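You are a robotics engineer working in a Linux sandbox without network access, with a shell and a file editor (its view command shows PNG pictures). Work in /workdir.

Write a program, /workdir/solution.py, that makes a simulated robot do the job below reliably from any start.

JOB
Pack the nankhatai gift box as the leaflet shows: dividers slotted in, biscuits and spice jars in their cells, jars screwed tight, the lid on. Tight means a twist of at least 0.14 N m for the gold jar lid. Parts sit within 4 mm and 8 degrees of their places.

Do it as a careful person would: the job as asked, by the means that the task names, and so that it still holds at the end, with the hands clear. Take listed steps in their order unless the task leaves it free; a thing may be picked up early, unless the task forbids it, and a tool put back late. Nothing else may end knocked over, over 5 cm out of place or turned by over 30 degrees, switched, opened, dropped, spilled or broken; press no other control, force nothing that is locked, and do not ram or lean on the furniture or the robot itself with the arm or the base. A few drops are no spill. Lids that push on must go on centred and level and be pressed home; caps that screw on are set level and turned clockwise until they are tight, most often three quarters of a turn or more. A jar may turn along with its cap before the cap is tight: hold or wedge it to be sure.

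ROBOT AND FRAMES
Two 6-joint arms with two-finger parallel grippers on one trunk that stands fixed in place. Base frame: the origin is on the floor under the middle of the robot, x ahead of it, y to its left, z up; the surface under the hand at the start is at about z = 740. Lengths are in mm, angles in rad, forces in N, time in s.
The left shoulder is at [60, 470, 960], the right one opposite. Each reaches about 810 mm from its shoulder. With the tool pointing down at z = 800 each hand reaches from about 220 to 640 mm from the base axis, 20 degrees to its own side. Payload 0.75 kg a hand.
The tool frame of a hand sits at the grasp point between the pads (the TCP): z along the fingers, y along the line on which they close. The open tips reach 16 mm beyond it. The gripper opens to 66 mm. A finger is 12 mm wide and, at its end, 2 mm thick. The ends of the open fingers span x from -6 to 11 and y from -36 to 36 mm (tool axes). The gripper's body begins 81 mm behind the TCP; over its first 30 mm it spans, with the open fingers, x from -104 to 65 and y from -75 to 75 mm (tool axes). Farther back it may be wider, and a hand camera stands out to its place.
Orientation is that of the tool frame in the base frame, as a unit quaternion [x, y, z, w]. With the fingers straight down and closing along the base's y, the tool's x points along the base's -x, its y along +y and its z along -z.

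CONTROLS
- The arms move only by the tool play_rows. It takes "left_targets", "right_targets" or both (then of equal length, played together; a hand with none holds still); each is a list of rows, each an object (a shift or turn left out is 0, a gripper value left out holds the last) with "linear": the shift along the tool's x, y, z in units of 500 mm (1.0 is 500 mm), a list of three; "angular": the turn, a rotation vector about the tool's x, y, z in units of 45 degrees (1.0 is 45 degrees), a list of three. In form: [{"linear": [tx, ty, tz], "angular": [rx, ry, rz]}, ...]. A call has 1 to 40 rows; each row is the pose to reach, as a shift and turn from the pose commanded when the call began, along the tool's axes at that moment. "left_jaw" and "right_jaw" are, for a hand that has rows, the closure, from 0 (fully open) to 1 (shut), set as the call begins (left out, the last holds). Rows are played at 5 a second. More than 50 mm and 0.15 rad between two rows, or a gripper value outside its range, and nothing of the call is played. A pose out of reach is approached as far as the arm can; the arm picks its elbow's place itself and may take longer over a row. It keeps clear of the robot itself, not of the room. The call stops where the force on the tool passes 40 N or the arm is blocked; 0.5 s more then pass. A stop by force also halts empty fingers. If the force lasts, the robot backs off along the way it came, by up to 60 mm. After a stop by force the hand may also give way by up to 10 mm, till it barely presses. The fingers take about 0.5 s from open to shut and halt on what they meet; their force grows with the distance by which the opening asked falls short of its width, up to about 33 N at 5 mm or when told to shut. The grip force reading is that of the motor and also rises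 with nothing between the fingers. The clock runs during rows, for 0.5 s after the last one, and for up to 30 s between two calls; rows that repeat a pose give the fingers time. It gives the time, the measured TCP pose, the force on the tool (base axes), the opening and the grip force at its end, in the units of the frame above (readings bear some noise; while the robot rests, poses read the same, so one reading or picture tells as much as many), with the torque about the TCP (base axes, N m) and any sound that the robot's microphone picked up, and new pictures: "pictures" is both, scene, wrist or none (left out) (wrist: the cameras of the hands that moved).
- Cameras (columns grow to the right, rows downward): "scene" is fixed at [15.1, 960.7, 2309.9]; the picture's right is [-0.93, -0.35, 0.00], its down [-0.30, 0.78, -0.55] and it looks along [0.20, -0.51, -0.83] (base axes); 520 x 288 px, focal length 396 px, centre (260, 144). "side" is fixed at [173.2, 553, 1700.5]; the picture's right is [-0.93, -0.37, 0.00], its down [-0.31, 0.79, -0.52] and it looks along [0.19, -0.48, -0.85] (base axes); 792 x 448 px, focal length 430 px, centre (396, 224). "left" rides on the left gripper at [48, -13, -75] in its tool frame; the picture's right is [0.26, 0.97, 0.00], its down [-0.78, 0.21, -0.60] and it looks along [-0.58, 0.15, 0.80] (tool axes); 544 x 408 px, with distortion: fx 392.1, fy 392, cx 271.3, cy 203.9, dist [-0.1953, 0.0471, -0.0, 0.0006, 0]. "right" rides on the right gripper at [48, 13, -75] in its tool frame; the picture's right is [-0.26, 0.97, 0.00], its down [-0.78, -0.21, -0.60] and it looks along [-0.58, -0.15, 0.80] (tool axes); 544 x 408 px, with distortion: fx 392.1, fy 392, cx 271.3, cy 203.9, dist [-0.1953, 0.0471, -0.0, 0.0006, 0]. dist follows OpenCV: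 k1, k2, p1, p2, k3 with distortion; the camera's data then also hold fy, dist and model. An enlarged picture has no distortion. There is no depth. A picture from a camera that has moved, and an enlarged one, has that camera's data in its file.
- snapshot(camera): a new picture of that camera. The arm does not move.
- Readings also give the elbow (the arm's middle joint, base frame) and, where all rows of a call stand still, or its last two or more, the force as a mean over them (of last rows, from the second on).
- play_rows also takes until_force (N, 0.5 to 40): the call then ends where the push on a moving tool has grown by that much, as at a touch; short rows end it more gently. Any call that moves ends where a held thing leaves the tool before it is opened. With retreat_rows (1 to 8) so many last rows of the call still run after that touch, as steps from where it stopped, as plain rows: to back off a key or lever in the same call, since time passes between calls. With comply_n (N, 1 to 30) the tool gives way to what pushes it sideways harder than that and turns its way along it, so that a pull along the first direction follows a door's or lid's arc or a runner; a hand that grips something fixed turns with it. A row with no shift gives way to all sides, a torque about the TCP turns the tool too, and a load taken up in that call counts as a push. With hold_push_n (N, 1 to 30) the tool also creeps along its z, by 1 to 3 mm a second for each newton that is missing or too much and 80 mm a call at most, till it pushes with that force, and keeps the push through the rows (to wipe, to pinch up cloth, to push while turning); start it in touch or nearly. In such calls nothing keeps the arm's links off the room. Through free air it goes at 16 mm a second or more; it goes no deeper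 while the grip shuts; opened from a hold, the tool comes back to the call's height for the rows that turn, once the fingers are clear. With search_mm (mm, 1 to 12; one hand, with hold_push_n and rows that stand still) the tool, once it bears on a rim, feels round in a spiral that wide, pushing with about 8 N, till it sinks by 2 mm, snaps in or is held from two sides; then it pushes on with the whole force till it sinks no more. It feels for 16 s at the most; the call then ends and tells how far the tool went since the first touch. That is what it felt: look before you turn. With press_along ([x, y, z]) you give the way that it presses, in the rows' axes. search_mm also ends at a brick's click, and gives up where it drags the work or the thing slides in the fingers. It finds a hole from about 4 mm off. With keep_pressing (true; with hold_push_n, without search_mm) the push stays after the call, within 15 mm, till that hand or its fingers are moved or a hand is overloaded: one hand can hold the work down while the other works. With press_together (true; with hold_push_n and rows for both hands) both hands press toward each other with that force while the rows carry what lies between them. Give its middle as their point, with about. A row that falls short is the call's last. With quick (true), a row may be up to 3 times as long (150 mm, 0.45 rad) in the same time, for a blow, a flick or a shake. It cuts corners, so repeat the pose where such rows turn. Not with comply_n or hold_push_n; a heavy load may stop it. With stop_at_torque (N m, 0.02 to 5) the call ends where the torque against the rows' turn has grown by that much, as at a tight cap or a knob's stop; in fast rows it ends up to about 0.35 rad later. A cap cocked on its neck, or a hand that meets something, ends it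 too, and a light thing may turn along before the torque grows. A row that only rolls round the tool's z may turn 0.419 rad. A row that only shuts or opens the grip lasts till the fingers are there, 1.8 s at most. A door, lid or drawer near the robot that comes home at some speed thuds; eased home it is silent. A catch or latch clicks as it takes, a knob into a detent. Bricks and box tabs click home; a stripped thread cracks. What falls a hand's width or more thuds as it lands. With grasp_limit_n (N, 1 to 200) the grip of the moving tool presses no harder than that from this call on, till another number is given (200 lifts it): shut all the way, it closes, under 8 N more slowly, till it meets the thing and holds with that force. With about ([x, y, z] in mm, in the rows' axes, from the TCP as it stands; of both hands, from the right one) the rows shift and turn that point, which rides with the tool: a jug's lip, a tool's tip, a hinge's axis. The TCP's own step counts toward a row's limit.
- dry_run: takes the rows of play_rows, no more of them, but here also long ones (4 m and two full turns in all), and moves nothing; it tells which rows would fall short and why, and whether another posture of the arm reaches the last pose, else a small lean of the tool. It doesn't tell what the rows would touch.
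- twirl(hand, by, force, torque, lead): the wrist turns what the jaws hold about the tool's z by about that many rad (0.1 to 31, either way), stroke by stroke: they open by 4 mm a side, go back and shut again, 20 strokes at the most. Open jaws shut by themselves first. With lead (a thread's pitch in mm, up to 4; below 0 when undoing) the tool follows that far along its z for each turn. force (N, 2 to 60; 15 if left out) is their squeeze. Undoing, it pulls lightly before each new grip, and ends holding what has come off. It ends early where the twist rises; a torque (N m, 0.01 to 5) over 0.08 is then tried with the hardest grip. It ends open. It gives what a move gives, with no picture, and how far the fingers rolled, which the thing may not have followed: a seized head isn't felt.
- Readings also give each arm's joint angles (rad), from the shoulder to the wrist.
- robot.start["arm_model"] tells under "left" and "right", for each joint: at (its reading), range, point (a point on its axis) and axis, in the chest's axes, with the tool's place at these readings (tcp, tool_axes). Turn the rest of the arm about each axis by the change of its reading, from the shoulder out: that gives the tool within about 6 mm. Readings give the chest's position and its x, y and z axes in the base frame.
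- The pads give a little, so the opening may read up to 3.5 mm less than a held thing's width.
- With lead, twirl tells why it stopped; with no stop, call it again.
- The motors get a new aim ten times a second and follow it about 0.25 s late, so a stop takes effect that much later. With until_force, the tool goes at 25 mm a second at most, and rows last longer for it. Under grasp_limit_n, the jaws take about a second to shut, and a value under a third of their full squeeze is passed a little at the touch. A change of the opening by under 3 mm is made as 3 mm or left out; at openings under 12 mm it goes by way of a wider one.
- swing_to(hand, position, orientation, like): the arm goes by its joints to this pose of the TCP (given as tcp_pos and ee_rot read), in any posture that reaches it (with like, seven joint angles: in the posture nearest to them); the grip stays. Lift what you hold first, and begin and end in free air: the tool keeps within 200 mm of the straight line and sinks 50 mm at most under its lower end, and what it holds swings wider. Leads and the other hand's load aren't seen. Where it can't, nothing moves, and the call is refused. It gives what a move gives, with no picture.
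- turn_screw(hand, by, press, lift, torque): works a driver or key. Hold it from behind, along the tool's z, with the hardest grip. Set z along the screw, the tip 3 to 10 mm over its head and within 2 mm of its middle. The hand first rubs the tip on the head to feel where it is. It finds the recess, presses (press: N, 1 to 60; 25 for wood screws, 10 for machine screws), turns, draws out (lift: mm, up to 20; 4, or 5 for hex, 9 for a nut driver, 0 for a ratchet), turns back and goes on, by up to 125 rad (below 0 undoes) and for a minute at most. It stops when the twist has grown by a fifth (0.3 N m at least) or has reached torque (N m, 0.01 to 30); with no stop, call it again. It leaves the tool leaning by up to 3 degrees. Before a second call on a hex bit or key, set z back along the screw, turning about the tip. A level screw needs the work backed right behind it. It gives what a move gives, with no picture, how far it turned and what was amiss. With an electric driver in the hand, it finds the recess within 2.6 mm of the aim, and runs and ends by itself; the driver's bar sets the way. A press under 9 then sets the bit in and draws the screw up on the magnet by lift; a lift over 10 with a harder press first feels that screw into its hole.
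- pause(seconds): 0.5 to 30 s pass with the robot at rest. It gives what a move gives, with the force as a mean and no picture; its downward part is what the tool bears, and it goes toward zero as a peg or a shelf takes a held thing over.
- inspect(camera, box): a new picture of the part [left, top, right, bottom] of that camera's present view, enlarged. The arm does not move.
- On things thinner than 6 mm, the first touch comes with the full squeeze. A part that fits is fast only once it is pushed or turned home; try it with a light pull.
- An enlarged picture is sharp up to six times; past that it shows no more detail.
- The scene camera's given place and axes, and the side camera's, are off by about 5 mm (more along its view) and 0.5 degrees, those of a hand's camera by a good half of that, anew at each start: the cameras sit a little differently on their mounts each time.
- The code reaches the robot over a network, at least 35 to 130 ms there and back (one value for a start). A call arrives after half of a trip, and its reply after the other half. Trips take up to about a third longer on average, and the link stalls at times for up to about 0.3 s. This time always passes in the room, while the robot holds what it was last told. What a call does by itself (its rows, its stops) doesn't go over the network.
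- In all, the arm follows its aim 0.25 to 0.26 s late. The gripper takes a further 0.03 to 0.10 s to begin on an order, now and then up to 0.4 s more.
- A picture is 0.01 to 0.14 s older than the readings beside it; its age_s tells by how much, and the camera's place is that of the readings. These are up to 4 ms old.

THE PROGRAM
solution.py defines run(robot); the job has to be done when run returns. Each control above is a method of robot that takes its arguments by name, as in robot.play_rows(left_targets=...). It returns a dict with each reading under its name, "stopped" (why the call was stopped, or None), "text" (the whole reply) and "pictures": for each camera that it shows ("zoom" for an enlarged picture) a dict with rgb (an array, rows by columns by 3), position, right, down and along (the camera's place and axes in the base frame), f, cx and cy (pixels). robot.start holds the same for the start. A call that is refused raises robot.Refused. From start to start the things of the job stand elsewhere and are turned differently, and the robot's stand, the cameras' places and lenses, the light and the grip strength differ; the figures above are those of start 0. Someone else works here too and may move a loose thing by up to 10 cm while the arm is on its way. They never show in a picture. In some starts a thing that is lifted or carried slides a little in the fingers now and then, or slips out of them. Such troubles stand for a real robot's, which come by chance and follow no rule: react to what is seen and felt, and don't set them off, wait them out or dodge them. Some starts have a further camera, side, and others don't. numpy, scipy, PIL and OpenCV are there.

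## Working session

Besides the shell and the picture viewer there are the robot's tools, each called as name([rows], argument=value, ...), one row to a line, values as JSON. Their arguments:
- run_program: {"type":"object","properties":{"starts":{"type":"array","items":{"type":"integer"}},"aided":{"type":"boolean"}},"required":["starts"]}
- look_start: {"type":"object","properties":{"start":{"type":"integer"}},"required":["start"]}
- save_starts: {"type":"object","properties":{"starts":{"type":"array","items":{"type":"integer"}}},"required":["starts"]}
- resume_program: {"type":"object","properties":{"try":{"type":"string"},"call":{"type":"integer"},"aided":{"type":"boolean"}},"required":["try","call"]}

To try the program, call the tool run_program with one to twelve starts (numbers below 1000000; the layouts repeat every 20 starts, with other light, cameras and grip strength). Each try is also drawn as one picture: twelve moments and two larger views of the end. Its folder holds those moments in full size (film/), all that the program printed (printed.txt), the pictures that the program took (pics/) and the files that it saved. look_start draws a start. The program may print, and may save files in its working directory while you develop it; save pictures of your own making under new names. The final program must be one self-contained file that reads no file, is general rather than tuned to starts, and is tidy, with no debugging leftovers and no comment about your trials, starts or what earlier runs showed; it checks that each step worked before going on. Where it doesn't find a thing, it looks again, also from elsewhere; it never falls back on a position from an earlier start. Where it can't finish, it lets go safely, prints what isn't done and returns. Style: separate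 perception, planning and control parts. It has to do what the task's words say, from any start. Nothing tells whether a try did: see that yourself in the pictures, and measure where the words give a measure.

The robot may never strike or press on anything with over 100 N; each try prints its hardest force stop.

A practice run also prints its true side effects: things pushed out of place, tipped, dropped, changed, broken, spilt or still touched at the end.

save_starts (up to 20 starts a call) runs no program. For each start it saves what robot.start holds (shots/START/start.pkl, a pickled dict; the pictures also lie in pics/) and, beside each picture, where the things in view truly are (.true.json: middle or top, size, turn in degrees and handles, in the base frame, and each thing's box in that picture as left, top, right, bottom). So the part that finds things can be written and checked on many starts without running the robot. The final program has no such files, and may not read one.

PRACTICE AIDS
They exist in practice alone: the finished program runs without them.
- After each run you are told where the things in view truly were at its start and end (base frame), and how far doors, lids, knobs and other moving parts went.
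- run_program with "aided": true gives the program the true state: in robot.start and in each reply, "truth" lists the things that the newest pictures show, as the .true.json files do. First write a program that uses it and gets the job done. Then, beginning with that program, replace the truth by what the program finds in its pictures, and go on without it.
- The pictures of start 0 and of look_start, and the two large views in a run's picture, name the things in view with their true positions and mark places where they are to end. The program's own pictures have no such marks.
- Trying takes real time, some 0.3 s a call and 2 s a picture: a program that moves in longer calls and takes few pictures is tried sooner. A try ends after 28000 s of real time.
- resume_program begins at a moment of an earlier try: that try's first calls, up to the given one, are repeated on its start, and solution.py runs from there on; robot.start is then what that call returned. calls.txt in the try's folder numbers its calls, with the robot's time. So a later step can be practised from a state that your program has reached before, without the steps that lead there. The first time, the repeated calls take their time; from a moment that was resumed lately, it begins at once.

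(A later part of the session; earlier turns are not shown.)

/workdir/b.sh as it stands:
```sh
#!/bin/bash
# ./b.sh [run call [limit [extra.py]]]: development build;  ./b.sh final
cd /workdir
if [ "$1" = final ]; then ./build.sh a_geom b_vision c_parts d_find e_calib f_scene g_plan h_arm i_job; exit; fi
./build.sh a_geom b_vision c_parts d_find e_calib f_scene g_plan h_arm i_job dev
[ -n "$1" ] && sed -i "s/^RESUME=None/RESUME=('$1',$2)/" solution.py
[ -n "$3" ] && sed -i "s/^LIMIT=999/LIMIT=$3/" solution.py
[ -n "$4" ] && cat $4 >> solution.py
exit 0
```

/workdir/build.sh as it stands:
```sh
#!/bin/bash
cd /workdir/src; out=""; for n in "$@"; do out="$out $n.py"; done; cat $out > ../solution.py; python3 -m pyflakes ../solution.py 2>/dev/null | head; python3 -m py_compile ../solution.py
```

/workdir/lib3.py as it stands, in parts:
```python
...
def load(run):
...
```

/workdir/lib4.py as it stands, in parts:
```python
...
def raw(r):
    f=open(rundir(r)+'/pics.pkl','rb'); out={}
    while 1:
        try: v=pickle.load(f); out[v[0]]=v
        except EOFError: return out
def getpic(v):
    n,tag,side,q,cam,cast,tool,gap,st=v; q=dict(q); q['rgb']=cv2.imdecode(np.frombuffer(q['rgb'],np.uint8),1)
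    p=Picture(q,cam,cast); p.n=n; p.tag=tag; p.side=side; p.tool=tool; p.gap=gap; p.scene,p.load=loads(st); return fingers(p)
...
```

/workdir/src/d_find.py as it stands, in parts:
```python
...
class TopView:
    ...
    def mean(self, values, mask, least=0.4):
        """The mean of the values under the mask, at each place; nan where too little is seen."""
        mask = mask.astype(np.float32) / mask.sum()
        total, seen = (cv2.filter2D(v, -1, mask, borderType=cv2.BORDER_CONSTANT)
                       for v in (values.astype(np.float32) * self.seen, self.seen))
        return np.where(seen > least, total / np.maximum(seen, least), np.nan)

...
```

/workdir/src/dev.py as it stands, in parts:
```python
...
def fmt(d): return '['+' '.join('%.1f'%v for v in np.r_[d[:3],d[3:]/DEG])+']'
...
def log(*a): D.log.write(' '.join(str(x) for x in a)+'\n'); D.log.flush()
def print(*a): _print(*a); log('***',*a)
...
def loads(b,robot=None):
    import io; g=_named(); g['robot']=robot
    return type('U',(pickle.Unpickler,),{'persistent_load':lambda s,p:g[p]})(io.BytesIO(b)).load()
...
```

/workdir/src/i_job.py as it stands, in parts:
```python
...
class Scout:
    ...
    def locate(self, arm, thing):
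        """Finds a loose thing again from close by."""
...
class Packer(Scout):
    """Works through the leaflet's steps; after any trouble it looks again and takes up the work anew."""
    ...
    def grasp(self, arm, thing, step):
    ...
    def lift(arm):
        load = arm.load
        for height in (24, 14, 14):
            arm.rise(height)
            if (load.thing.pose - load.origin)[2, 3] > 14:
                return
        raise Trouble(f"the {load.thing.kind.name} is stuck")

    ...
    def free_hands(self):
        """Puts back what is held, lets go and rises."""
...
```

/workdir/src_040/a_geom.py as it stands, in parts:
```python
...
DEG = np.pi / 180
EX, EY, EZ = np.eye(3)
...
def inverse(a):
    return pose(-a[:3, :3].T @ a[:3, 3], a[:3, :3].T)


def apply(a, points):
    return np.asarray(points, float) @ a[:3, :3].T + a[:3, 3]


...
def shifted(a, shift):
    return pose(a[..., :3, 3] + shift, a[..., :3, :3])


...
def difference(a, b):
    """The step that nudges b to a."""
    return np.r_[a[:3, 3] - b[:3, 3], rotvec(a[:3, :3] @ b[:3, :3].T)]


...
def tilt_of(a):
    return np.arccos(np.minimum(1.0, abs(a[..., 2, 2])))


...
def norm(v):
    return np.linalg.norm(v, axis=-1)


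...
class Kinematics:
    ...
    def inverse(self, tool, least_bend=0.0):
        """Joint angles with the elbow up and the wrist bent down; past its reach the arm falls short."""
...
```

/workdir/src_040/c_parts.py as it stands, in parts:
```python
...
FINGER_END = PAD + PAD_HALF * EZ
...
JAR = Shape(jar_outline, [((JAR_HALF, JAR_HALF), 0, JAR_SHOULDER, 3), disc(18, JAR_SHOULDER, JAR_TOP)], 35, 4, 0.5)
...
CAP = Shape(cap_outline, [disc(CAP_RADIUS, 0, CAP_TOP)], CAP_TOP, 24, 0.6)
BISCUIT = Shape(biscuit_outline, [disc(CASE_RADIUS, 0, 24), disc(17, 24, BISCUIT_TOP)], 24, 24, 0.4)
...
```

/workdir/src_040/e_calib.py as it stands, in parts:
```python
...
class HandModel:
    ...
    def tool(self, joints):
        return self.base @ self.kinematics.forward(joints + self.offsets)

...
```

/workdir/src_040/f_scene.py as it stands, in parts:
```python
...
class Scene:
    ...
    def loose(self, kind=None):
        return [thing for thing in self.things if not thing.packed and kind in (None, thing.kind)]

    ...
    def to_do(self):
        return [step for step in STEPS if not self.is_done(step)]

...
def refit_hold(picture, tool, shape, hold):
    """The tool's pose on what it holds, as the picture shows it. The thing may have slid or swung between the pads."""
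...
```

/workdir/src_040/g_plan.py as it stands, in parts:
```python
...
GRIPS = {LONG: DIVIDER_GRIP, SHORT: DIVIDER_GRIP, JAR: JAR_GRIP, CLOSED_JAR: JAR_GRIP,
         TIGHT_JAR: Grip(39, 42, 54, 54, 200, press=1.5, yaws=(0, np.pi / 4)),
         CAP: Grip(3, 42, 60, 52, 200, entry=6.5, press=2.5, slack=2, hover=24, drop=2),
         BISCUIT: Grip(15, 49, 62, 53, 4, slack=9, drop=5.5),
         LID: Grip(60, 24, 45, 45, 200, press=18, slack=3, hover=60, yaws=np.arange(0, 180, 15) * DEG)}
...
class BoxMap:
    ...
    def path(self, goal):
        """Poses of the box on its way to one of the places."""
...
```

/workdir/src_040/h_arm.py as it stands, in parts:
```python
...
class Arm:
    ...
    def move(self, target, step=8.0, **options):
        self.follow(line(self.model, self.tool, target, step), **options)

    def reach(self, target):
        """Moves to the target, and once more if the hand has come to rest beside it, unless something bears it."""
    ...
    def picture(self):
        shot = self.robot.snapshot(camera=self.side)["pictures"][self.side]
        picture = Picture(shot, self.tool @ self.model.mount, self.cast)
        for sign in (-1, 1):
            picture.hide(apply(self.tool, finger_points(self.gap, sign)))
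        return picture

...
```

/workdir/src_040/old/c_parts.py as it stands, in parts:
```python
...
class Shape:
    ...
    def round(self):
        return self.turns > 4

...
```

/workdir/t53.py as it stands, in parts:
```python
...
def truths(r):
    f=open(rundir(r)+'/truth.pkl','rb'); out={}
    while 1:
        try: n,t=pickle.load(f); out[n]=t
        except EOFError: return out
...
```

resume_program(try="040_start173", call=588)

```text
start 173: the program ran to its end; ended at 1075 s after 24 calls; force stops 0; side effects: none; picture: runs/042_start173/film.png
truly, at the start (base frame, mm): gift box middle [465.0, 86.0, 753.0], turned -90.0 degrees; long divider middle [480.0, 350.0, 758.0], turned -90.0 degrees; long divider middle [520.0, 350.0, 758.0], turned -90.0 degrees; short divider middle [560.0, 350.0, 758.0], turned -90.0 degrees; short divider middle [600.0, 350.0, 758.0], turned -90.0 degrees; square saffron jar middle [428.0, 346.0, 770.0], turned -72.0 degrees; square pistachio jar middle [292.0, 331.0, 770.0], turned 178.0 degrees; square clove jar middle [410.0, 430.0, 770.0], turned -90.0 degrees; cardamom biscuit case middle [385.0, -183.0, 764.0], turned -94.0 degrees; rose biscuit case middle [321.0, -97.0, 764.0], turned -94.0 degrees; cocoa biscuit case middle [301.0, -278.0, 764.0], turned 15.0 degrees; cocoa biscuit case middle [391.0, -101.0, 764.0], turned -94.0 degrees; rose biscuit case middle [382.0, -373.0, 756.0], turned 16.0 degrees; cardamom biscuit case middle [294.0, -181.0, 764.0], turned 1.0 degrees; gift box lid middle [530.0, -192.0, 786.0], turned -94.0 degrees; gold jar lid middle [299.0, 407.0, 754.0], turned -78.0 degrees
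truly, at the end (base frame, mm): gift box middle [331.0, 71.0, 753.0], turned -88.0 degrees; long divider middle [361.0, 71.0, 756.0], turned -88.0 degrees; long divider middle [302.0, 70.0, 756.0], turned -88.0 degrees; short divider middle [330.0, 102.0, 756.0], turned 2.0 degrees; short divider middle [332.0, 40.0, 757.0], turned 2.0 degrees; square saffron jar middle [330.0, 133.0, 768.0], turned -88.0 degrees; square pistachio jar middle [331.0, 70.0, 768.0], turned -177.0 degrees; square clove jar middle [335.0, 6.0, 768.0], turned -89.0 degrees; cardamom biscuit case middle [385.0, -183.0, 764.0], turned -94.0 degrees; rose biscuit case middle [390.0, 74.0, 762.0], turned -2.0 degrees; cocoa biscuit case middle [274.0, 5.0, 762.0], turned 17.0 degrees; cocoa biscuit case middle [391.0, -101.0, 764.0], turned -94.0 degrees; rose biscuit case middle [273.0, 69.0, 762.0], turned 48.0 degrees; cardamom biscuit case middle [294.0, -181.0, 764.0], turned 1.0 degrees; gift box lid middle [530.0, -192.0, 786.0], turned -94.0 degrees; gold jar lid middle [335.0, 6.0, 787.0], turned -147.0 degrees
Giving up: limit.
Not done: cocoa biscuit in its place; cardamom biscuit in its place; cardamom biscuit in its place; box lid in its place.
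```

```bash
cd /workdir; cat runs/042_*/dev.txt | cut -c1-170 | grep -v "in box"
```

```text
STEP 17 rose biscuit in its place call 588 t 0 real 0
  locate right rose biscuit [ 382.4 -373.   740. ]
  p125 resting 87/96 [0.3 -0.1 1.2 -0.0 -0.0 0.1] z 741.2
  p126 refit rose biscuit 46/72 [-0.1 0.1 -0.0 -0.1 -0.1 -0.0] 
     move c594 [0.7 -0.8 0.9 0.1 -0.1 -0.1] e2.23 tilt 6 gap 62.9
     move c595 [-1.4 0.8 -0.5 0.0 -0.1 -0.0] e2.24 tilt 6 gap 62.9
     shut c596 48.1 [-0.8 -0.6 -0.7 -0.1 -0.1 -0.1]
     move c597 [-1.0 -0.3 0.2 -0.2 0.1 -0.1] e2.24 tilt 6 gap 48.1
  p127 held 31/51 34/49 33/48 26/50 [0.3 0.2 0.4 0.0 -0.0 -0.0] 
  p127 box 161/175 w0.87 [0.3 0.2 0.1 0.3 -0.2 -0.2] 
     move c600 [0.5 -1.6 -1.3 -0.1 0.0 -0.1] e0.97 tilt 6 gap 48.1
     move c601 [0.5 -0.6 -0.6 -0.2 0.3 -0.3] e0.95 tilt 6 gap 48.1
     move c602 [1.2 0.8 1.7 0.4 -0.0 -0.1] e0.96 tilt 6 gap 48.1
     move c603 [1.2 0.6 1.3 0.4 -0.1 -0.1] e0.96 tilt 6 gap 48.1
     move c604 [-0.1 -0.1 0.0 0.1 -0.0 0.0] e0.97 tilt 6 gap 48.1
  lower 11.5 [-0.0 -0.0 11.5 0.1 -0.0 0.0]
  p128 box 356/437 w0.75 [-0.6 -0.5 0.1 0.0 -0.2 0.1] 
  p129 box 320/395 w0.76 [0.2 0.1 0.1 0.1 -0.3 -0.0] 
*** Giving up: limit.
*** Not done: cocoa biscuit in its place; cardamom biscuit in its place; cardamom biscuit in its place; box lid in its place.
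END calls 612 pics 129 t 1075 real 40
```

```bash
cd /workdir; cat > xa.py <<'E'
GRIPS[BISCUIT].tips=13.5; GRIPS[BISCUIT].drop=7; GRIPS[BISCUIT].slack=11
E
./b.sh 040_start173 588 1 xa.py
```

```text
(no output)
```

resume_program(try="040_start173", call=588)

```text
start 173: the program ran to its end; ended at 1075 s after 24 calls; force stops 0; side effects: none; picture: runs/043_start173/film.png
truly, at the start (base frame, mm): gift box middle [465.0, 86.0, 753.0], turned -90.0 degrees; long divider middle [480.0, 350.0, 758.0], turned -90.0 degrees; long divider middle [520.0, 350.0, 758.0], turned -90.0 degrees; short divider middle [560.0, 350.0, 758.0], turned -90.0 degrees; short divider middle [600.0, 350.0, 758.0], turned -90.0 degrees; square saffron jar middle [428.0, 346.0, 770.0], turned -72.0 degrees; square pistachio jar middle [292.0, 331.0, 770.0], turned 178.0 degrees; square clove jar middle [410.0, 430.0, 770.0], turned -90.0 degrees; cardamom biscuit case middle [385.0, -183.0, 764.0], turned -94.0 degrees; rose biscuit case middle [321.0, -97.0, 764.0], turned -94.0 degrees; cocoa biscuit case middle [301.0, -278.0, 764.0], turned 15.0 degrees; cocoa biscuit case middle [391.0, -101.0, 764.0], turned -94.0 degrees; rose biscuit case middle [382.0, -373.0, 756.0], turned 16.0 degrees; cardamom biscuit case middle [294.0, -181.0, 764.0], turned 1.0 degrees; gift box lid middle [530.0, -192.0, 786.0], turned -94.0 degrees; gold jar lid middle [299.0, 407.0, 754.0], turned -78.0 degrees
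truly, at the end (base frame, mm): gift box middle [332.0, 71.0, 753.0], turned -88.0 degrees; long divider middle [361.0, 72.0, 756.0], turned -88.0 degrees; long divider middle [303.0, 71.0, 756.0], turned -88.0 degrees; short divider middle [331.0, 103.0, 756.0], turned 2.0 degrees; short divider middle [333.0, 40.0, 756.0], turned 2.0 degrees; square saffron jar middle [330.0, 134.0, 768.0], turned -88.0 degrees; square pistachio jar middle [332.0, 71.0, 768.0], turned -177.0 degrees; square clove jar middle [335.0, 7.0, 768.0], turned -90.0 degrees; cardamom biscuit case middle [385.0, -183.0, 764.0], turned -94.0 degrees; rose biscuit case middle [390.0, 74.0, 762.0], turned -2.0 degrees; cocoa biscuit case middle [275.0, 6.0, 762.0], turned 17.0 degrees; cocoa biscuit case middle [391.0, -101.0, 764.0], turned -94.0 degrees; rose biscuit case middle [274.0, 70.0, 762.0], turned 47.0 degrees; cardamom biscuit case middle [294.0, -181.0, 764.0], turned 1.0 degrees; gift box lid middle [530.0, -192.0, 786.0], turned -94.0 degrees; gold jar lid middle [335.0, 7.0, 787.0], turned -147.0 degrees
Giving up: limit.
Not done: cocoa biscuit in its place; cardamom biscuit in its place; cardamom biscuit in its place; box lid in its place.
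```

```bash
cd /workdir; cat runs/043_*/dev.txt | cut -c1-170 | grep -v "in box" | head -14; cat > xa.py <<'E'
GRIPS[BISCUIT].tips=11.5; GRIPS[BISCUIT].drop=9; GRIPS[BISCUIT].slack=13
E
./b.sh 040_start173 588 1 xa.py
```

```text
STEP 17 rose biscuit in its place call 588 t 0 real 0
  locate right rose biscuit [ 382.4 -373.   740. ]
  p125 resting 89/96 [0.2 0.0 1.3 -0.0 -0.0 0.0] z 741.3
  p126 refit rose biscuit 46/72 [-0.1 0.1 -0.1 0.0 -0.1 0.0] 
     move c594 [-0.3 -0.9 0.7 -0.0 -0.0 -0.2] e2.23 tilt 6 gap 62.9
     move c595 [-0.6 -0.0 -0.6 0.1 0.0 -0.1] e2.24 tilt 6 gap 62.9
     shut c596 48.1 [-0.8 0.9 -0.2 0.1 0.1 0.2]
     move c597 [-0.6 0.3 0.7 -0.1 0.4 0.0] e2.23 tilt 6 gap 48.1
  p127 held 34/55 29/53 28/52 28/52 [-0.3 -0.1 -0.2 0.0 -0.0 -0.0] 
  p127 box 166/178 w0.88 [0.3 -0.1 -0.2 0.1 -0.2 -0.4] 
     move c600 [0.7 -1.8 -1.3 0.2 -0.0 0.1] e0.96 tilt 6 gap 48.1
     move c601 [1.3 -0.9 -0.3 -0.5 0.2 -0.3] e0.93 tilt 6 gap 48.1
     move c602 [-0.1 0.2 -3.1 -0.2 -0.0 -0.0] e0.94 tilt 6 gap 48.1
     move c603 [-0.8 0.2 2.5 0.3 -0.1 0.3] e0.96 tilt 6 gap 48.1
```

resume_program(try="040_start173", call=588)

```text
start 173: the program ran to its end; ended at 1076 s after 25 calls; force stops 0; side effects: none; picture: runs/044_start173/film.png
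truly, at the start (base frame, mm): gift box middle [465.0, 86.0, 753.0], turned -90.0 degrees; long divider middle [480.0, 350.0, 758.0], turned -90.0 degrees; long divider middle [520.0, 350.0, 758.0], turned -90.0 degrees; short divider middle [560.0, 350.0, 758.0], turned -90.0 degrees; short divider middle [600.0, 350.0, 758.0], turned -90.0 degrees; square saffron jar middle [428.0, 346.0, 770.0], turned -72.0 degrees; square pistachio jar middle [292.0, 331.0, 770.0], turned 178.0 degrees; square clove jar middle [410.0, 430.0, 770.0], turned -90.0 degrees; cardamom biscuit case middle [385.0, -183.0, 764.0], turned -94.0 degrees; rose biscuit case middle [321.0, -97.0, 764.0], turned -94.0 degrees; cocoa biscuit case middle [301.0, -278.0, 764.0], turned 15.0 degrees; cocoa biscuit case middle [391.0, -101.0, 764.0], turned -94.0 degrees; rose biscuit case middle [382.0, -373.0, 756.0], turned 16.0 degrees; cardamom biscuit case middle [294.0, -181.0, 764.0], turned 1.0 degrees; gift box lid middle [530.0, -192.0, 786.0], turned -94.0 degrees; gold jar lid middle [299.0, 407.0, 754.0], turned -78.0 degrees
truly, at the end (base frame, mm): gift box middle [332.0, 71.0, 753.0], turned -88.0 degrees; long divider middle [361.0, 72.0, 756.0], turned -88.0 degrees; long divider middle [303.0, 71.0, 756.0], turned -88.0 degrees; short divider middle [331.0, 103.0, 756.0], turned 2.0 degrees; short divider middle [333.0, 40.0, 756.0], turned 2.0 degrees; square saffron jar middle [330.0, 134.0, 768.0], turned -88.0 degrees; square pistachio jar middle [332.0, 71.0, 768.0], turned -177.0 degrees; square clove jar middle [335.0, 7.0, 768.0], turned -90.0 degrees; cardamom biscuit case middle [385.0, -183.0, 764.0], turned -94.0 degrees; rose biscuit case middle [390.0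, 74.0, 762.0], turned -2.0 degrees; cocoa biscuit case middle [275.0, 6.0, 762.0], turned 17.0 degrees; cocoa biscuit case middle [391.0, -101.0, 764.0], turned -94.0 degrees; rose biscuit case middle [277.0, 71.0, 762.0], turned 49.0 degrees; cardamom biscuit case middle [294.0, -181.0, 764.0], turned 1.0 degrees; gift box lid middle [530.0, -192.0, 786.0], turned -94.0 degrees; gold jar lid middle [335.0, 7.0, 787.0], turned -147.0 degrees
Giving up: limit.
Not done: cocoa biscuit in its place; cardamom biscuit in its place; cardamom biscuit in its place; box lid in its place.
```

```bash
cd /workdir; cat runs/044_*/dev.txt | cut -c1-170 | grep -v "in box" | head -14
```

```text
STEP 17 rose biscuit in its place call 588 t 0 real 0
  locate right rose biscuit [ 382.4 -373.   740. ]
  p125 resting 91/96 [-0.0 0.3 1.2 -0.0 -0.0 0.1] z 741.2
  p126 refit rose biscuit 50/72 [-0.0 -0.4 -0.1 -0.1 -0.1 -0.0] 
     move c594 [0.5 -0.8 1.0 0.0 -0.3 -0.3] e2.23 tilt 6 gap 62.9
     move c595 [-2.8 0.6 -0.7 0.2 0.2 0.2] e2.25 tilt 6 gap 62.9
     shut c596 48.1 [-0.3 -0.4 -0.5 -0.1 0.1 -0.1]
     move c597 [0.0 0.2 0.4 -0.1 0.5 0.0] e2.23 tilt 6 gap 48.1
  p127 held 34/55 27/52 29/54 27/52 [0.8 -0.0 0.5 0.0 -0.0 -0.0] 
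  p127 box 163/176 w0.87 [0.4 -0.0 -0.2 0.2 -0.2 -0.4] 
     move c600 [0.7 -0.6 -2.1 -0.1 -0.1 0.0] e0.94 tilt 6 gap 48.1
     move c601 [-0.0 -0.5 -1.5 -0.2 0.2 0.2] e0.94 tilt 6 gap 48.1
     move c602 [0.9 -0.6 2.7 0.1 -0.1 -0.3] e0.95 tilt 6 gap 48.1
     move c603 [0.6 -0.1 2.2 0.0 0.0 0.1] e0.95 tilt 6 gap 48.1
```

```bash
cd /workdir; cat > xa.py <<'E'
def _exp(s):
    sc=s.scene; arm=s.arms[1]; g=GRIPS[BISCUIT]; res=[]
    for tips in (18,15,12,17,14,16,13,19,15,10):
        for thing in [t for t in sc.loose() if t.shape is BISCUIT]:
            step=[x for x in sc.to_do() if x.kind is thing.kind][0]; g.tips=tips
            try:
                s.locate(arm,thing); s.grasp(arm,thing,step); h=(inverse(thing.pose)@arm.tool); z=apply(arm.load.hold,FINGER_END)[2]; gap=arm.gap
                s.lift(arm); T=arm.tool
                arm.move(shifted(T,20*EZ)); arm.move(shifted(T,20*EZ+60*EY),step=30); arm.move(shifted(T,20*EZ),step=30)
                hold=refit_hold(arm.picture(),arm.tool,BISCUIT,arm.load.hold); d=fmt(difference(inverse(hold),inverse(arm.load.hold)))
                arm.reach(shifted(arm.load.origin,12*EZ)@arm.load.hold); s.free_hands(); log('RES',tips,thing.kind.name,'z %.1f'%z,gap,'ok',d)
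            except Trouble as e:
                log('RES',tips,thing.kind.name,'z %.1f'%z,gap,str(e)[:60]); s.free_hands()
Packer.work=_exp
E
./b.sh 040_start173 588 99 xa.py
```

```text
(no output)
```

resume_program(try="040_start173", call=588)

```text
start 173: the program ran to its end; ended at 1898 s after 652 calls; force stops 0; side effects: none; picture: runs/045_start173/film.png
truly, at the start (base frame, mm): gift box middle [465.0, 86.0, 753.0], turned -90.0 degrees; long divider middle [480.0, 350.0, 758.0], turned -90.0 degrees; long divider middle [520.0, 350.0, 758.0], turned -90.0 degrees; short divider middle [560.0, 350.0, 758.0], turned -90.0 degrees; short divider middle [600.0, 350.0, 758.0], turned -90.0 degrees; square saffron jar middle [428.0, 346.0, 770.0], turned -72.0 degrees; square pistachio jar middle [292.0, 331.0, 770.0], turned 178.0 degrees; square clove jar middle [410.0, 430.0, 770.0], turned -90.0 degrees; cardamom biscuit case middle [385.0, -183.0, 764.0], turned -94.0 degrees; rose biscuit case middle [321.0, -97.0, 764.0], turned -94.0 degrees; cocoa biscuit case middle [301.0, -278.0, 764.0], turned 15.0 degrees; cocoa biscuit case middle [391.0, -101.0, 764.0], turned -94.0 degrees; rose biscuit case middle [382.0, -373.0, 756.0], turned 16.0 degrees; cardamom biscuit case middle [294.0, -181.0, 764.0], turned 1.0 degrees; gift box lid middle [530.0, -192.0, 786.0], turned -94.0 degrees; gold jar lid middle [299.0, 407.0, 754.0], turned -78.0 degrees
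truly, at the end (base frame, mm): gift box middle [332.0, 71.0, 753.0], turned -88.0 degrees; long divider middle [361.0, 72.0, 756.0], turned -88.0 degrees; long divider middle [303.0, 71.0, 756.0], turned -88.0 degrees; short divider middle [331.0, 103.0, 756.0], turned 2.0 degrees; short divider middle [333.0, 40.0, 756.0], turned 2.0 degrees; square saffron jar middle [330.0, 134.0, 768.0], turned -88.0 degrees; square pistachio jar middle [332.0, 71.0, 768.0], turned -177.0 degrees; square clove jar middle [335.0, 7.0, 768.0], turned -90.0 degrees; cardamom biscuit case middle [388.0, -176.0, 764.0], turned -85.0 degrees; rose biscuit case middle [390.0, 74.0, 762.0], turned -2.0 degrees; cocoa biscuit case middle [275.0, 6.0, 762.0], turned 17.0 degrees; cocoa biscuit case middle [408.0, -87.0, 764.0], turned -93.0 degrees; rose biscuit case middle [383.0, -364.0, 756.0], turned 26.0 degrees; cardamom biscuit case middle [291.0, -177.0, 764.0], turned 5.0 degrees; gift box lid middle [530.0, -192.0, 786.0], turned -94.0 degrees; gold jar lid middle [335.0, 7.0, 787.0], turned -147.0 degrees
Not done: cocoa biscuit in its place; cardamom biscuit in its place; cardamom biscuit in its place; rose biscuit in its place; box lid in its place.
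```

```bash
cd /workdir; grep RES runs/045_*/dev.txt | cut -c1-170
```

```text
RES 18 cardamom biscuit z 17.5 44.8 ok [-3.9 1.2 -0.2 0.3 -7.4 0.0]
RES 18 cardamom biscuit z 17.5 44.8 the right hand has shut to 42.5 mm instead of 49 mm
RES 18 cocoa biscuit z 17.5 44.8 the right hand has shut to 42.2 mm instead of 49 mm
RES 18 rose biscuit z 16.5 47.4 stopped in row 4 (right hand): the held thing left the tool;
RES 15 cardamom biscuit z 15.6 47.7 ok [-0.2 -0.0 -0.2 0.0 -0.0 -0.0]
RES 15 cardamom biscuit z 14.9 47.4 ok [-0.1 0.0 -0.2 0.0 -0.0 -0.0]
RES 15 cocoa biscuit z 17.6 47.4 stopped in row 4 (right hand): the held thing left the tool;
RES 15 rose biscuit z 14.1 47.4 ok [-0.5 -0.0 -0.2 0.0 -0.0 -0.0]
RES 12 cardamom biscuit z 10.0 47.4 ok [-0.1 -0.0 -0.1 -0.0 -0.0 -0.0]
RES 12 cardamom biscuit z 12.0 48.1 ok [0.2 -0.1 -0.0 0.0 -0.0 0.0]
RES 12 cocoa biscuit z 13.5 47.4 ok [-2.5 -0.0 2.0 -0.1 -5.4 0.0]
RES 12 rose biscuit z 11.5 47.4 stopped in row 4 (right hand): the held thing left the tool;
RES 17 cardamom biscuit z 16.8 47.0 ok [0.0 0.0 0.0 0.0 0.0 0.0]
RES 17 cardamom biscuit z 15.8 47.4 ok [-0.6 -0.1 -0.2 0.0 0.0 -0.0]
RES 17 cocoa biscuit z 19.0 47.0 stopped in row 3 (right hand): the held thing left the tool;
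RES 17 rose biscuit z 16.9 47.4 stopped in row 5 (right hand): the held thing left the tool;
RES 14 cardamom biscuit z 15.0 47.4 ok [-0.3 -0.2 -0.3 -0.0 -0.0 -0.0]
RES 14 cardamom biscuit z 13.6 47.7 ok [-0.2 -0.1 -0.3 0.0 0.0 0.0]
RES 14 cocoa biscuit z 13.6 47.7 the cocoa biscuit is no longer where it was
RES 14 rose biscuit z 13.7 47.7 ok [-0.2 -0.1 -0.1 -0.0 -0.0 0.0]
RES 16 cardamom biscuit z 14.5 47.4 ok [0.3 -0.1 -0.1 -0.0 -0.0 0.0]
RES 16 cardamom biscuit z 14.9 47.7 ok [-0.4 -0.1 -0.3 0.0 -0.0 -0.0]
RES 16 rose biscuit z 14.8 47.7 ok [-0.2 -0.0 -0.2 -0.0 -0.0 0.0]
RES 13 cardamom biscuit z 11.4 47.4 ok [-0.5 -0.1 -0.2 0.0 0.0 -0.0]
RES 13 cardamom biscuit z 13.2 47.7 ok [-0.1 -0.0 -0.2 0.0 -0.0 -0.0]
RES 13 rose biscuit z 11.3 47.7 ok [0.0 -0.1 0.1 -0.0 -0.0 -0.0]
RES 19 cardamom biscuit z 11.3 47.7 the right hand has shut to 42.2 mm instead of 49 mm
RES 19 cardamom biscuit z 17.6 45.5 ok [-2.1 0.0 5.6 0.0 -6.3 0.0]
RES 19 rose biscuit z 17.6 45.5 the right hand has shut to 42.2 mm instead of 49 mm
RES 15 cardamom biscuit z 15.0 47.4 ok [-0.3 -0.1 -0.2 -0.0 0.0 0.0]
RES 15 cardamom biscuit z 14.4 47.7 ok [-2.6 -0.1 -0.3 0.0 -7.1 0.0]
RES 15 rose biscuit z 12.8 47.7 ok [-0.1 -0.1 -0.1 0.0 -0.0 -0.0]
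RES 10 cardamom biscuit z 11.9 47.4 ok [-0.2 -0.1 -0.2 -0.0 0.0 -0.0]
RES 10 cardamom biscuit z 8.7 48.1 ok [-0.2 -0.1 -0.2 -0.0 0.0 -0.0]
RES 10 rose biscuit z 10.0 47.4 ok [0.1 -0.0 0.2 0.0 0.0 0.0]
```

```bash
cd /workdir; n=$(grep -n "RES 12 rose" runs/045_*/dev.txt | cut -d: -f1); sed -n "$((n-8)),$((n))p" runs/045_*/dev.txt | cut -c1-150; n=$(grep -n "RES 14 cocoa" runs/045_*/dev.txt | cut -d: -f1); sed -n "$((n-4)),$((n))p" runs/045_*/dev.txt | cut -c1-150; cat t53.py; cat > t73.py <<'E'
from t53 import *
import os
# held things: tips height over the TRUE foot, from truth at the line-up picture
MID={'jar':22,'bis':16,'div':10,'lid':6}
for d in sorted(glob.glob('/workdir/runs/03[89]_*')+glob.glob('/workdir/runs/040_*')):
    r=os.path.basename(d); R=raw(r); T=truths(r); out=[]; seen=None
    for n,v in R.items():
        if v[1].endswith('line_up') and n in T:
            sc,load=loads(v[8])
            if not load: continue
            at=v[6]@inverse(load.hold); k=load.thing.kind.name
            key=(k,tuple(load.origin[:2,3].round()))
            if key==seen: continue
            seen=key
            c=min(T[n],key=lambda t:norm(np.array(t.get('middle',[0,0,0]))-apply(at,load.thing.shape.top/2*EZ)))
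            e=(np.array(c['middle'])-at[:3,3])
            if norm(e[:2])<15: out.append('%s %.1f/%.0f'%(k.split()[-1][:3] if k!='jar lid' else 'cap',e[2],apply(load.hold,FINGER_END)[2]))
    print(r[4:],' '.join(out))
E
python3 t73.py
```

```text
  locate right rose biscuit [ 380.  -364.7  741.2]
  p155 resting 89/96 [0.4 0.5 0.1 -0.0 -0.0 -0.0] z 741.3
  p156 refit rose biscuit 86/96 [-0.0 -0.1 0.3 -0.1 -0.2 -0.0] 
     move c793 [-1.4 -0.3 -0.8 0.2 0.1 -0.2] e1.97 tilt 12 gap 62.9
     move c794 [-1.2 -0.7 -0.8 -0.1 0.3 -0.3] e1.97 tilt 12 gap 62.9
     shut c795 47.4 [1.0 -0.6 -0.9 -0.2 -0.2 0.2]
     move c796 [0.6 -0.4 -1.5 -0.1 -0.1 0.0] e1.97 tilt 12 gap 47.4
   !! 797 stopped in row 4 (right hand): the held thing left the tool; the commanded pose is now the measured one ['stopped in row 4 (right hand): the
RES 12 rose biscuit z 11.5 47.4 stopped in row 4 (right hand): the held thing left the tool;
RES 14 cardamom biscuit z 13.6 47.7 ok [-0.2 -0.1 -0.3 0.0 0.0 0.0]
  locate right cocoa biscuit [397.1 -39.  748.7]
  p173 resting 15/88 [0.9 -3.4 5.0 -4.4 7.4 -0.8] z 753.9
  p174 resting 13/78 [4.9 -5.4 4.0 -7.1 3.6 -0.8] z 752.9
RES 14 cocoa biscuit z 13.6 47.7 the cocoa biscuit is no longer where it was
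from lib4 import *
def truths(r):
    f=open(rundir(r)+'/truth.pkl','rb'); out={}
    while 1:
        try: n,t=pickle.load(f); out[n]=t
        except EOFError: return out
def inbox(tr,name):
    b=next((x for x in tr if x['name']=='gift box'),None)
    if b is None: return []
    B=flat_pose(*b['centre'][:2],TABLE,b['yaw']*DEG); out=[]
    for x in tr:
        if name in x['name']:
            p=apply(inverse(B),x['centre'])
            if abs(p[:2]).max()<100: out.append((p,wrapped(x['yaw']-b['yaw'],90),x['tilt']))
    return out
def cell(p): return p[:2]-np.round(p[:2]/[62.5,57.5])*[62.5,57.5]
if __name__=='__main__':
  for r in sys.argv[1:]:
    T=truths(r); R=raw(r); print('==',r); last=None
    for n,v in R.items():
        if v[1].endswith('check_box/find_box') and n in T:
            s=' '.join('%s%s%+d'%(k[0],np.round(cell(p)).astype(int).tolist(),y) for k in ('saffron','pistachio','clove') for p,y,t in inbox(T[n],k)).replace(' ','').replace('p',' p').replace('c',' c')
            if s!=last: print(n,v[1][:8],s)
            last=sTraceback (most recent call last):
  File "/workdir/t73.py", line 16, in <module>
    e=(np.array(c['middle'])-at[:3,3])
                ~^^^^^^^^^^
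KeyError: 'middle'
```

```bash
cd /workdir; sed -i "s/t.get('middle',\[0,0,0\])/t['centre']/; s/c\['middle'\]/c['centre']/" t73.py; python3 t73.py; python3 - <<'E'
from t53 import *
T=truths('040_start169'); 
for n in (56,57,58,61): print(n,[t for t in T[n] if 'short' in t['name']])
T=truths('040_start163'); 
for n in (125,131): print(n,[t for t in T[n] if 'rose' in t['name']])
E
```

```text
start121 div 9.6/10 div 9.1/10 div 9.4/10 div 9.1/9 jar 20.3/22 jar 19.3/22 jar 20.8/23 cap -43.9/3 cap -43.0/4 cap 5.5/2
start123 div 9.4/9 div 9.2/10 div 8.9/10 div 9.3/10 jar 20.3/24 jar 17.7/20 jar 21.7/23 cap -41.7/5 cap -46.6/4 cap 8.1/4 bis 15.5/15 bis 16.0/14 bis 14.7/14 bis 17.1/17 bis 14.1/13 bis 16.1/14 lid 36.3/59
start124 div 10.3/8 div 9.5/11 div 9.8/11 div 4.5/13 jar 20.1/22 jar 18.8/24 jar 18.6/27 cap 6.2/2 cap -44.7/6 cap -41.8/5 bis 14.9/13 bis 16.6/15 bis 15.6/17 bis 15.9/16 bis 14.6/14 bis 16.7/18 lid 36.1/66
start127 div 10.0/9 div 9.7/9 div 9.4/9 div 9.5/9 jar 18.2/22 cap 6.0/4 cap -44.3/3 cap -46.2/4 bis 15.5/14 bis 16.3/14 bis 16.9/15 bis 17.7/15 bis 15.3/14 bis 13.8/15
start135 div 9.7/10 div 9.3/9 div 9.0/8 div 9.7/10 jar 19.4/20 jar 21.1/24 cap -44.6/3
start136 div 10.8/8 div 14.2/10 div 9.3/9 div 9.8/8 jar 20.2/22 jar 20.6/24 cap -43.3/3 cap -38.1/3 cap 6.6/3 bis 15.5/14 bis 15.8/14 bis 15.3/15 bis 14.9/14 bis 16.1/13 lid 36.7/60
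start137 div 9.4/9 div 9.7/9 div 10.0/11 div 10.0/9 jar 20.3/24 jar 21.0/24 jar 20.8/23 cap 0.1/4 cap -0.1/4 cap 0.8/3
start138 div 9.8/9 div 10.2/11 div 9.5/10 div 8.7/13 jar 20.3/19 jar 20.2/26 jar 22.3/23 cap 7.0/2 cap -42.9/4 cap -43.0/2 bis 16.1/15 bis 15.5/14 bis 15.9/15 bis 16.8/13 bis 14.5/15 bis 15.6/12 lid 36.6/63 lid 36.8/60
start141 div 9.6/9 div 9.8/10 div 12.1/10 div 9.4/10 div 9.3/10 jar 20.1/24 jar 19.4/21 jar 20.2/22 cap 6.5/4 cap -42.7/5 cap -45.7/5 bis 16.3/15 bis 15.6/14 bis 15.3/15 bis 15.6/15 bis 17.4/14 bis 15.0/14 lid 39.3/58
start147 div 10.5/8 div 10.3/7 div 7.1/9 div 6.6/9 jar 17.0/23 jar 20.2/23 cap 6.7/4 cap -43.2/3 cap -43.5/4 bis 15.1/17 bis 14.8/13 bis 14.7/13 bis 17.2/14 bis 14.9/15 bis 14.7/14 lid 35.9/61
start150 div 9.0/11 div 9.3/8 div 9.0/9 div 9.2/10 jar 20.2/24 jar 20.3/25 jar 21.4/23 cap 5.9/3 cap -40.3/2 cap -47.4/5 bis 16.9/14 bis 16.1/13 bis 15.5/14 bis 16.4/16 bis 15.9/13 bis 15.6/15 lid 36.6/60
start151 
start155 div 8.2/10 div 9.0/10 div 7.6/9 div 5.8/9 jar 15.8/22 jar 20.1/23 jar 20.3/24 cap -44.4/6 cap -41.2/3 cap 5.9/2 bis 15.7/19 bis 17.7/19 bis 15.4/15 bis 15.2/14 bis 15.6/14 lid 36.2/60
start156 div 10.8/8 div 10.2/8 div 10.1/7 div 9.8/6 jar 20.7/23 jar 20.5/23 cap -42.8/2 cap 6.7/3 cap -40.3/3 bis 16.0/14 bis 15.6/15 bis 15.7/14 bis 15.0/14 bis 13.4/16 bis 15.5/12 lid 36.6/61
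start157 div 10.4/10 div 9.7/12 div 9.3/6 div 9.3/12 jar 20.8/22 jar 19.9/22 jar 20.6/25 cap -42.5/4 cap 6.8/4 cap -47.1/4 bis 15.5/14 bis 16.8/14 bis 15.6/14 bis 16.3/14 bis 17.6/14 bis 16.1/15 lid 36.4/59
start158 div 10.7/9 div 10.1/9 div 10.4/8 div 9.6/17 jar 20.0/23 jar 20.8/21 jar 21.1/27 cap 6.2/4 cap -43.0/3 cap -43.2/4 bis 15.6/15 bis 15.7/15 bis 15.1/14 bis 16.2/15 bis 16.2/13 bis 15.6/14 lid 36.9/61
start160 div 10.1/10 div 10.5/9 div 9.4/10 div 8.5/5 jar 19.8/22 jar 21.4/21 jar 21.2/22 cap 7.2/3 cap -41.5/4 cap -45.1/4 jar 21.7/42
start162 div 9.0/9 div 9.6/9 div 9.7/10 div 9.3/9 jar 20.5/22 jar 18.3/23 jar 21.1/23 cap -41.5/3 cap 6.5/3 cap -43.7/2 bis 14.9/14 bis 15.2/14 bis 16.7/15 bis 17.3/14 bis 16.1/15 bis 15.2/16 lid 36.4/59
start163 div 8.9/8 div 11.6/7 div 9.5/10 div 8.0/8 div 8.4/11 jar 20.5/20 jar 19.7/22 jar 21.4/22 cap -43.1/5 cap -42.8/1 cap 6.4/4 bis 14.8/17 bis 16.6/14 bis 15.5/15 bis 22.0/16 bis 15.3/14
start165 div 7.7/9 div 10.0/9 div 9.6/10 div 5.3/9 jar 20.2/22 jar 20.3/22 cap -41.7/3 cap -40.3/2 cap 6.0/4 bis 14.6/14 bis 15.8/14 bis 14.3/13 bis 15.5/15 bis 15.2/15 bis 16.0/15 lid 35.6/61
start166 div 9.6/11 div 9.7/8 div 9.3/10 div 8.8/10 jar 19.6/23 jar 19.2/22 cap -40.0/4 cap 6.4/3 cap -43.7/3 bis 16.3/16 bis 15.4/15 bis 15.5/14 bis 15.6/15 bis 15.3/13 bis 17.6/15 lid 35.4/60
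start168 div 10.1/6 div 10.1/11 div 10.5/9 div 9.4/9 jar 20.1/22 jar 19.5/21 jar 20.9/25 cap 6.0/4 cap -42.9/2 cap -39.1/3 bis 16.2/14 bis 15.9/15 bis 14.9/22 bis 15.1/15 bis 15.3/15 bis 15.7/14 bis 16.5/16 lid 35.6/56
start169 div 9.9/9 div 10.0/10 div 7.7/6
start171 div 9.5/10 div 10.4/8 div 10.4/9 div 9.7/7 jar 19.7/23 jar 21.3/24 cap -43.3/2 cap 7.6/3 cap -42.0/4 bis 15.7/15 bis 15.6/14 bis 15.6/22 bis 15.3/15 bis 16.2/16 bis 16.3/14 bis 15.0/14 lid 35.5/63
start172 div 9.4/9 div 9.3/9 div 9.7/9 div 8.8/11 jar 20.0/21 jar 19.8/22 jar 20.4/22 cap -42.9/4 cap 5.9/4 cap -44.3/2 bis 16.2/14 jar 22.1/38 bis 15.5/15 bis 15.2/14 bis 15.4/14 bis 15.6/15 bis 16.4/14 lid 35.8/60
start173 div 8.0/7 div 9.6/10 div 10.0/10 div 10.0/7 jar 20.1/22 jar 19.0/22 jar 20.3/23 cap -41.6/2 cap -39.8/3 cap 5.1/3 bis 15.2/15 bis 15.9/15 bis 14.5/14 bis 14.8/16 bis 15.8/16 bis 16.7/13 lid 36.6/60
start174 div 8.5/8 div 10.0/8 div 9.6/8 div 10.0/8 jar 21.6/22 jar 18.3/22 jar 20.8/25 cap -40.3/5 cap -42.2/2 cap 6.3/4 bis 15.7/15 bis 14.4/15 bis 14.6/14 bis 15.6/15 bis 16.9/14 bis 15.6/14 lid 36.1/58
start179 div 10.8/9 div 10.0/8 div 9.7/9 div 10.4/8 jar 21.0/21 jar 21.6/23 cap -41.8/3 cap -42.2/3 cap 8.0/4 bis 16.6/13 bis 15.4/16 bis 14.8/14 bis 16.8/17 bis 16.1/16 bis 17.0/17 bis 15.9/16 lid 35.3/64
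56 [{'name': 'short divider', 'centre': [556.0, 301.0, 758.0], 'size': [177.0, 3.0, 21.0], 'yaw': -90.0, 'tilt': 180, 'foot_top_z': [748.0, 769.0]}, {'name': 'short divider', 'centre': [596.0, 301.0, 758.0], 'size': [177.0, 3.0, 21.0], 'yaw': -90.0, 'tilt': 180, 'foot_top_z': [748.0, 769.0]}]
57 [{'name': 'short divider', 'centre': [565.0, 269.0, 754.0], 'size': [177.0, 3.0, 21.0], 'yaw': -75.0, 'tilt': 115, 'foot_top_z': [748.0, 759.0]}, {'name': 'short divider', 'centre': [596.0, 301.0, 758.0], 'size': [177.0, 3.0, 21.0], 'yaw': -90.0, 'tilt': 180, 'foot_top_z': [748.0, 769.0]}]
58 [{'name': 'short divider', 'centre': [565.0, 269.0, 754.0], 'size': [177.0, 3.0, 21.0], 'yaw': -75.0, 'tilt': 115, 'foot_top_z': [748.0, 759.0]}, {'name': 'short divider', 'centre': [596.0, 301.0, 758.0], 'size': [177.0, 3.0, 21.0], 'yaw': -90.0, 'tilt': 180, 'foot_top_z': [748.0, 769.0]}]
61 [{'name': 'short divider', 'centre': [565.0, 269.0, 754.0], 'size': [177.0, 3.0, 21.0], 'yaw': -75.0, 'tilt': 115, 'foot_top_z': [748.0, 759.0]}, {'name': 'short divider', 'centre': [596.0, 301.0, 758.0], 'size': [177.0, 3.0, 21.0], 'yaw': -90.0, 'tilt': 180, 'foot_top_z': [748.0, 769.0]}]
125 [{'name': 'rose biscuit case', 'centre': [282.0, -222.0, 762.0], 'size': [49.0, 49.0, 33.0], 'yaw': -97.0, 'tilt': 18, 'foot_top_z': [738.0, 787.0]}, {'name': 'rose biscuit case', 'centre': [279.0, 10.0, 769.0], 'size': [49.0, 49.0, 33.0], 'yaw': 66.0, 'tilt': 80, 'foot_top_z': [738.0, 800.0]}]
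131 [{'name': 'rose biscuit case', 'centre': [282.0, -222.0, 762.0], 'size': [49.0, 49.0, 33.0], 'yaw': -97.0, 'tilt': 18, 'foot_top_z': [738.0, 787.0]}, {'name': 'rose biscuit case', 'centre': [278.0, 10.0, 769.0], 'size': [49.0, 49.0, 33.0], 'yaw': 66.0, 'tilt': 80, 'foot_top_z': [738.0, 800.0]}]
```

```bash
cd /workdir; cat > t74.py <<'E'
from t53 import *
import os,collections
rows=collections.defaultdict(list)
for d in sorted(glob.glob('/workdir/runs/03[89]_*')+glob.glob('/workdir/runs/040_*')):
    r=os.path.basename(d); R=raw(r); T=truths(r); seen=None
    for n,v in R.items():
        if v[1].endswith('line_up') and n in T:
            sc,load=loads(v[8])
            if not load or load.thing.shape not in (BISCUIT,CAP,JAR): continue
            k=load.thing.kind.name; key=(k,tuple(load.origin[:2,3].round()))
            if key==seen: continue
            seen=key; p=getpic(v); sh=load.thing.shape
            h=refit_hold(p,p.tool,sh,load.hold); a,b=p.tool@inverse(load.hold),p.tool@inverse(h)
            mid={BISCUIT:15.7,CAP:6,JAR:21.7}[sh]*EZ
            c=min(T[n],key=lambda t:norm(np.array(t['centre'])-apply(a,mid)))
            if norm(np.array(c['centre'])-apply(a,mid))>12: continue
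            tl=min(c['tilt'],180-c['tilt'])
            rows[k].append((tl,tilt_of(a)/DEG,tilt_of(b)/DEG,*((np.array(c['centre'])-apply(a,mid))@p.tool[:3,:3]),*((np.array(c['centre'])-apply(b,mid))@p.tool[:3,:3]),int(r[9:]),n))
for k,v in rows.items():
    v=np.array(v); big=abs(v[:,1]-v[:,2])>3
    print(k,len(v),'true tilt mean %.1f max %.0f'%(v[:,0].mean(),v[:,0].max()),'rms before',np.sqrt((v[:,3:6]**2).mean(0)),'after',np.sqrt((v[:,6:9]**2).mean(0)),'mean',v[:,3:6].mean(0),v[:,6:9].mean(0))
    for x in v[big|(v[:,0]>4)]: print('     true %d before %.0f after %.0f'%tuple(x[:3]),x[3:6],x[6:9],int(x[9]),int(x[10]))
E
python3 t74.py
```

```text
saffron jar 22 true tilt mean 1.3 max 2 rms before [3.2 2.6 2. ] after [3.2 2.6 1.1] mean [-1.1 -0.4  1.6] [-1.1 -0.4  0.9]
pistachio jar 22 true tilt mean 1.3 max 2 rms before [2.6 2.7 2. ] after [2.6 2.6 1.7] mean [-0.5 -0.5  1.9] [-0.5 -0.4  1.5]
clove jar 24 true tilt mean 1.7 max 7 rms before [2.4 3.1 1.7] after [2.4 3.1 1.5] mean [-0.7  1.2  1.2] [-0.7  1.2  1.1]
     true 6 before 0 after 0 [0.4 7.  3.6] [0.2 7.5 3. ] 127 64
     true 7 before 1 after 3 [0.4 6.5 4.8] [1.2 6.4 2.6] 147 64
jar lid 27 true tilt mean 3.2 max 10 rms before [2.6 3.4 2. ] after [2.4 3.3 2.1] mean [-0.2 -0.9  0.1] [-0.3 -0.8  0.5]
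     true 5 before 0 after 6 [ 0.6 -3.4 -0.5] [ 0.3 -3.1 -0.2] 136 88
     true 8 before 1 after 3 [-3.1 -0.2  5.6] [-2.7 -0.3  7.2] 137 94
     true 8 before 0 after 0 [-3.2 -0.1  5.8] [-2.4 -0.1  5.8] 137 99
     true 10 before 0 after 1 [-1.9 -1.5  5. ] [-1.3 -0.6  4.9] 137 104
     true 5 before 0 after 4 [-2.1 -1.   0.1] [-2.7 -1.4  0.7] 158 77
     true 5 before 0 after 0 [-0.9 -0.2 -1.2] [-1.1 -0.3 -0.9] 160 94
     true 6 before 0 after 7 [3.3 2.5 0.4] [ 3.1  2.6 -1. ] 165 93
     true 7 before 0 after 4 [-0.4 -2.5 -0. ] [-0.8 -1.8 -0.5] 168 74
     true 6 before 0 after 4 [-3.8  7.  -0.3] [-2.9  6.9 -0.6] 172 85
     true 5 before 0 after 6 [ 2.4 -1.9  0.6] [ 1.4 -2.   1.1] 173 89
cardamom biscuit 43 true tilt mean 0.9 max 3 rms before [2.8 2.9 0.6] after [2.8 2.9 0.6] mean [ 0.3 -0.1  0.2] [0.5 0.1 0.3]
     true 3 before 0 after 9 [ 1.   3.4 -1.5] [3.4 3.8 0.1] 123 122
     true 1 before 1 after 8 [ 2.2 -4.2  0.5] [ 2.9 -3.9  0.4] 147 158
     true 1 before 0 after 8 [-0.1  3.   0.4] [ 1.  3. -0.] 166 123
cocoa biscuit 43 true tilt mean 0.9 max 3 rms before [2.7 3.3 1.3] after [3.  3.2 1.5] mean [ 1.1 -0.  -0.9] [ 1.6  0.1 -0.7]
     true 1 before 1 after 7 [ 3.5 -4.5 -1.7] [ 5.4 -4.3 -3.3] 127 119
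     true 1 before 1 after 6 [ 4.5 -3.5 -3. ] [ 4.8 -3.3 -2.4] 127 128
     true 1 before 1 after 8 [-1.  -2.7 -0.3] [ 0.9 -2.4 -2.7] 136 125
     true 1 before 1 after 8 [ 2.  -2.5 -1.3] [ 2.8 -2.6  0.4] 138 123
     true 1 before 0 after 10 [ 4.5 -5.8 -2.5] [ 5.6 -5.6  0.2] 147 134
     true 1 before 1 after 10 [ 3.8  1.2 -1.2] [3.6 1.1 3.8] 150 103
     true 1 before 1 after 4 [-1.1  3.9 -0.9] [-0.6  3.7  1.8] 150 127
     true 1 before 1 after 4 [-2.8 -0.6  0.2] [-2.5 -0.6 -0.9] 156 143
     true 1 before 0 after 6 [-0.5 -0.3 -1.8] [ 0.8  0.1 -2. ] 157 124
     true 1 before 0 after 8 [ 2.8  3.3 -1.1] [ 4.7  3.8 -2.3] 171 119
     true 0 before 1 after 7 [ 3.2 -3.8 -1.6] [ 4.2 -3.5 -3.2] 174 125
rose biscuit 46 true tilt mean 3.4 max 20 rms before [2.7 3.3 1.2] after [2.7 3.4 1.3] mean [0.2 0.4 0.3] [0.4 0.4 0.3]
     true 17 before 0 after 8 [-5.2  2.6  2.2] [-4.7  1.1  2.5] 123 133
     true 18 before 0 after 6 [-2.  -3.9  1.3] [-0.6 -4.9 -2.9] 124 124
     true 1 before 1 after 5 [-3.4  4.3 -0.6] [-2.2  4.4  0.9] 127 114
     true 1 before 1 after 9 [ 3.7 -4.4  1.5] [ 4.6 -4.2  1.6] 127 141
     true 10 before 1 after 0 [-0.1 -3.4  0.8] [ 0.3 -3.2  0.7] 136 121
     true 20 before 1 after 10 [-1.6 -1.4  0.3] [-0.9 -2.8  0.6] 138 109
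     true 1 before 1 after 5 [-3.6  7.   1.1] [-1.3  6.7  0.6] 147 106
     true 6 before 1 after 1 [2.  0.3 0.7] [2.2 1.5 1.1] 155 126
     true 19 before 0 after 9 [-1.8 -2.8  2.5] [-1.6 -4.   0.6] 156 133
     true 1 before 1 after 5 [-1.5 -2.6 -0.1] [-0.2 -2.7  0.4] 158 138
     true 7 before 1 after 1 [2.6 1.1 0.2] [ 2.5  0.9 -0.1] 162 137
     true 17 before 1 after 1 [ 1.6  2.5 -6.5] [ 1.6  2.5 -6.5] 163 162
     true 12 before 1 after 1 [1.6 3.7 0.4] [2.  2.8 0.3] 163 167
     true 1 before 0 after 4 [-1.5 -1.8  0.3] [-1.6 -1.8  0.7] 173 120
     true 1 before 0 after 6 [ 6.3 -2.3 -0.4] [ 7.  -1.9 -0.7] 179 102
```

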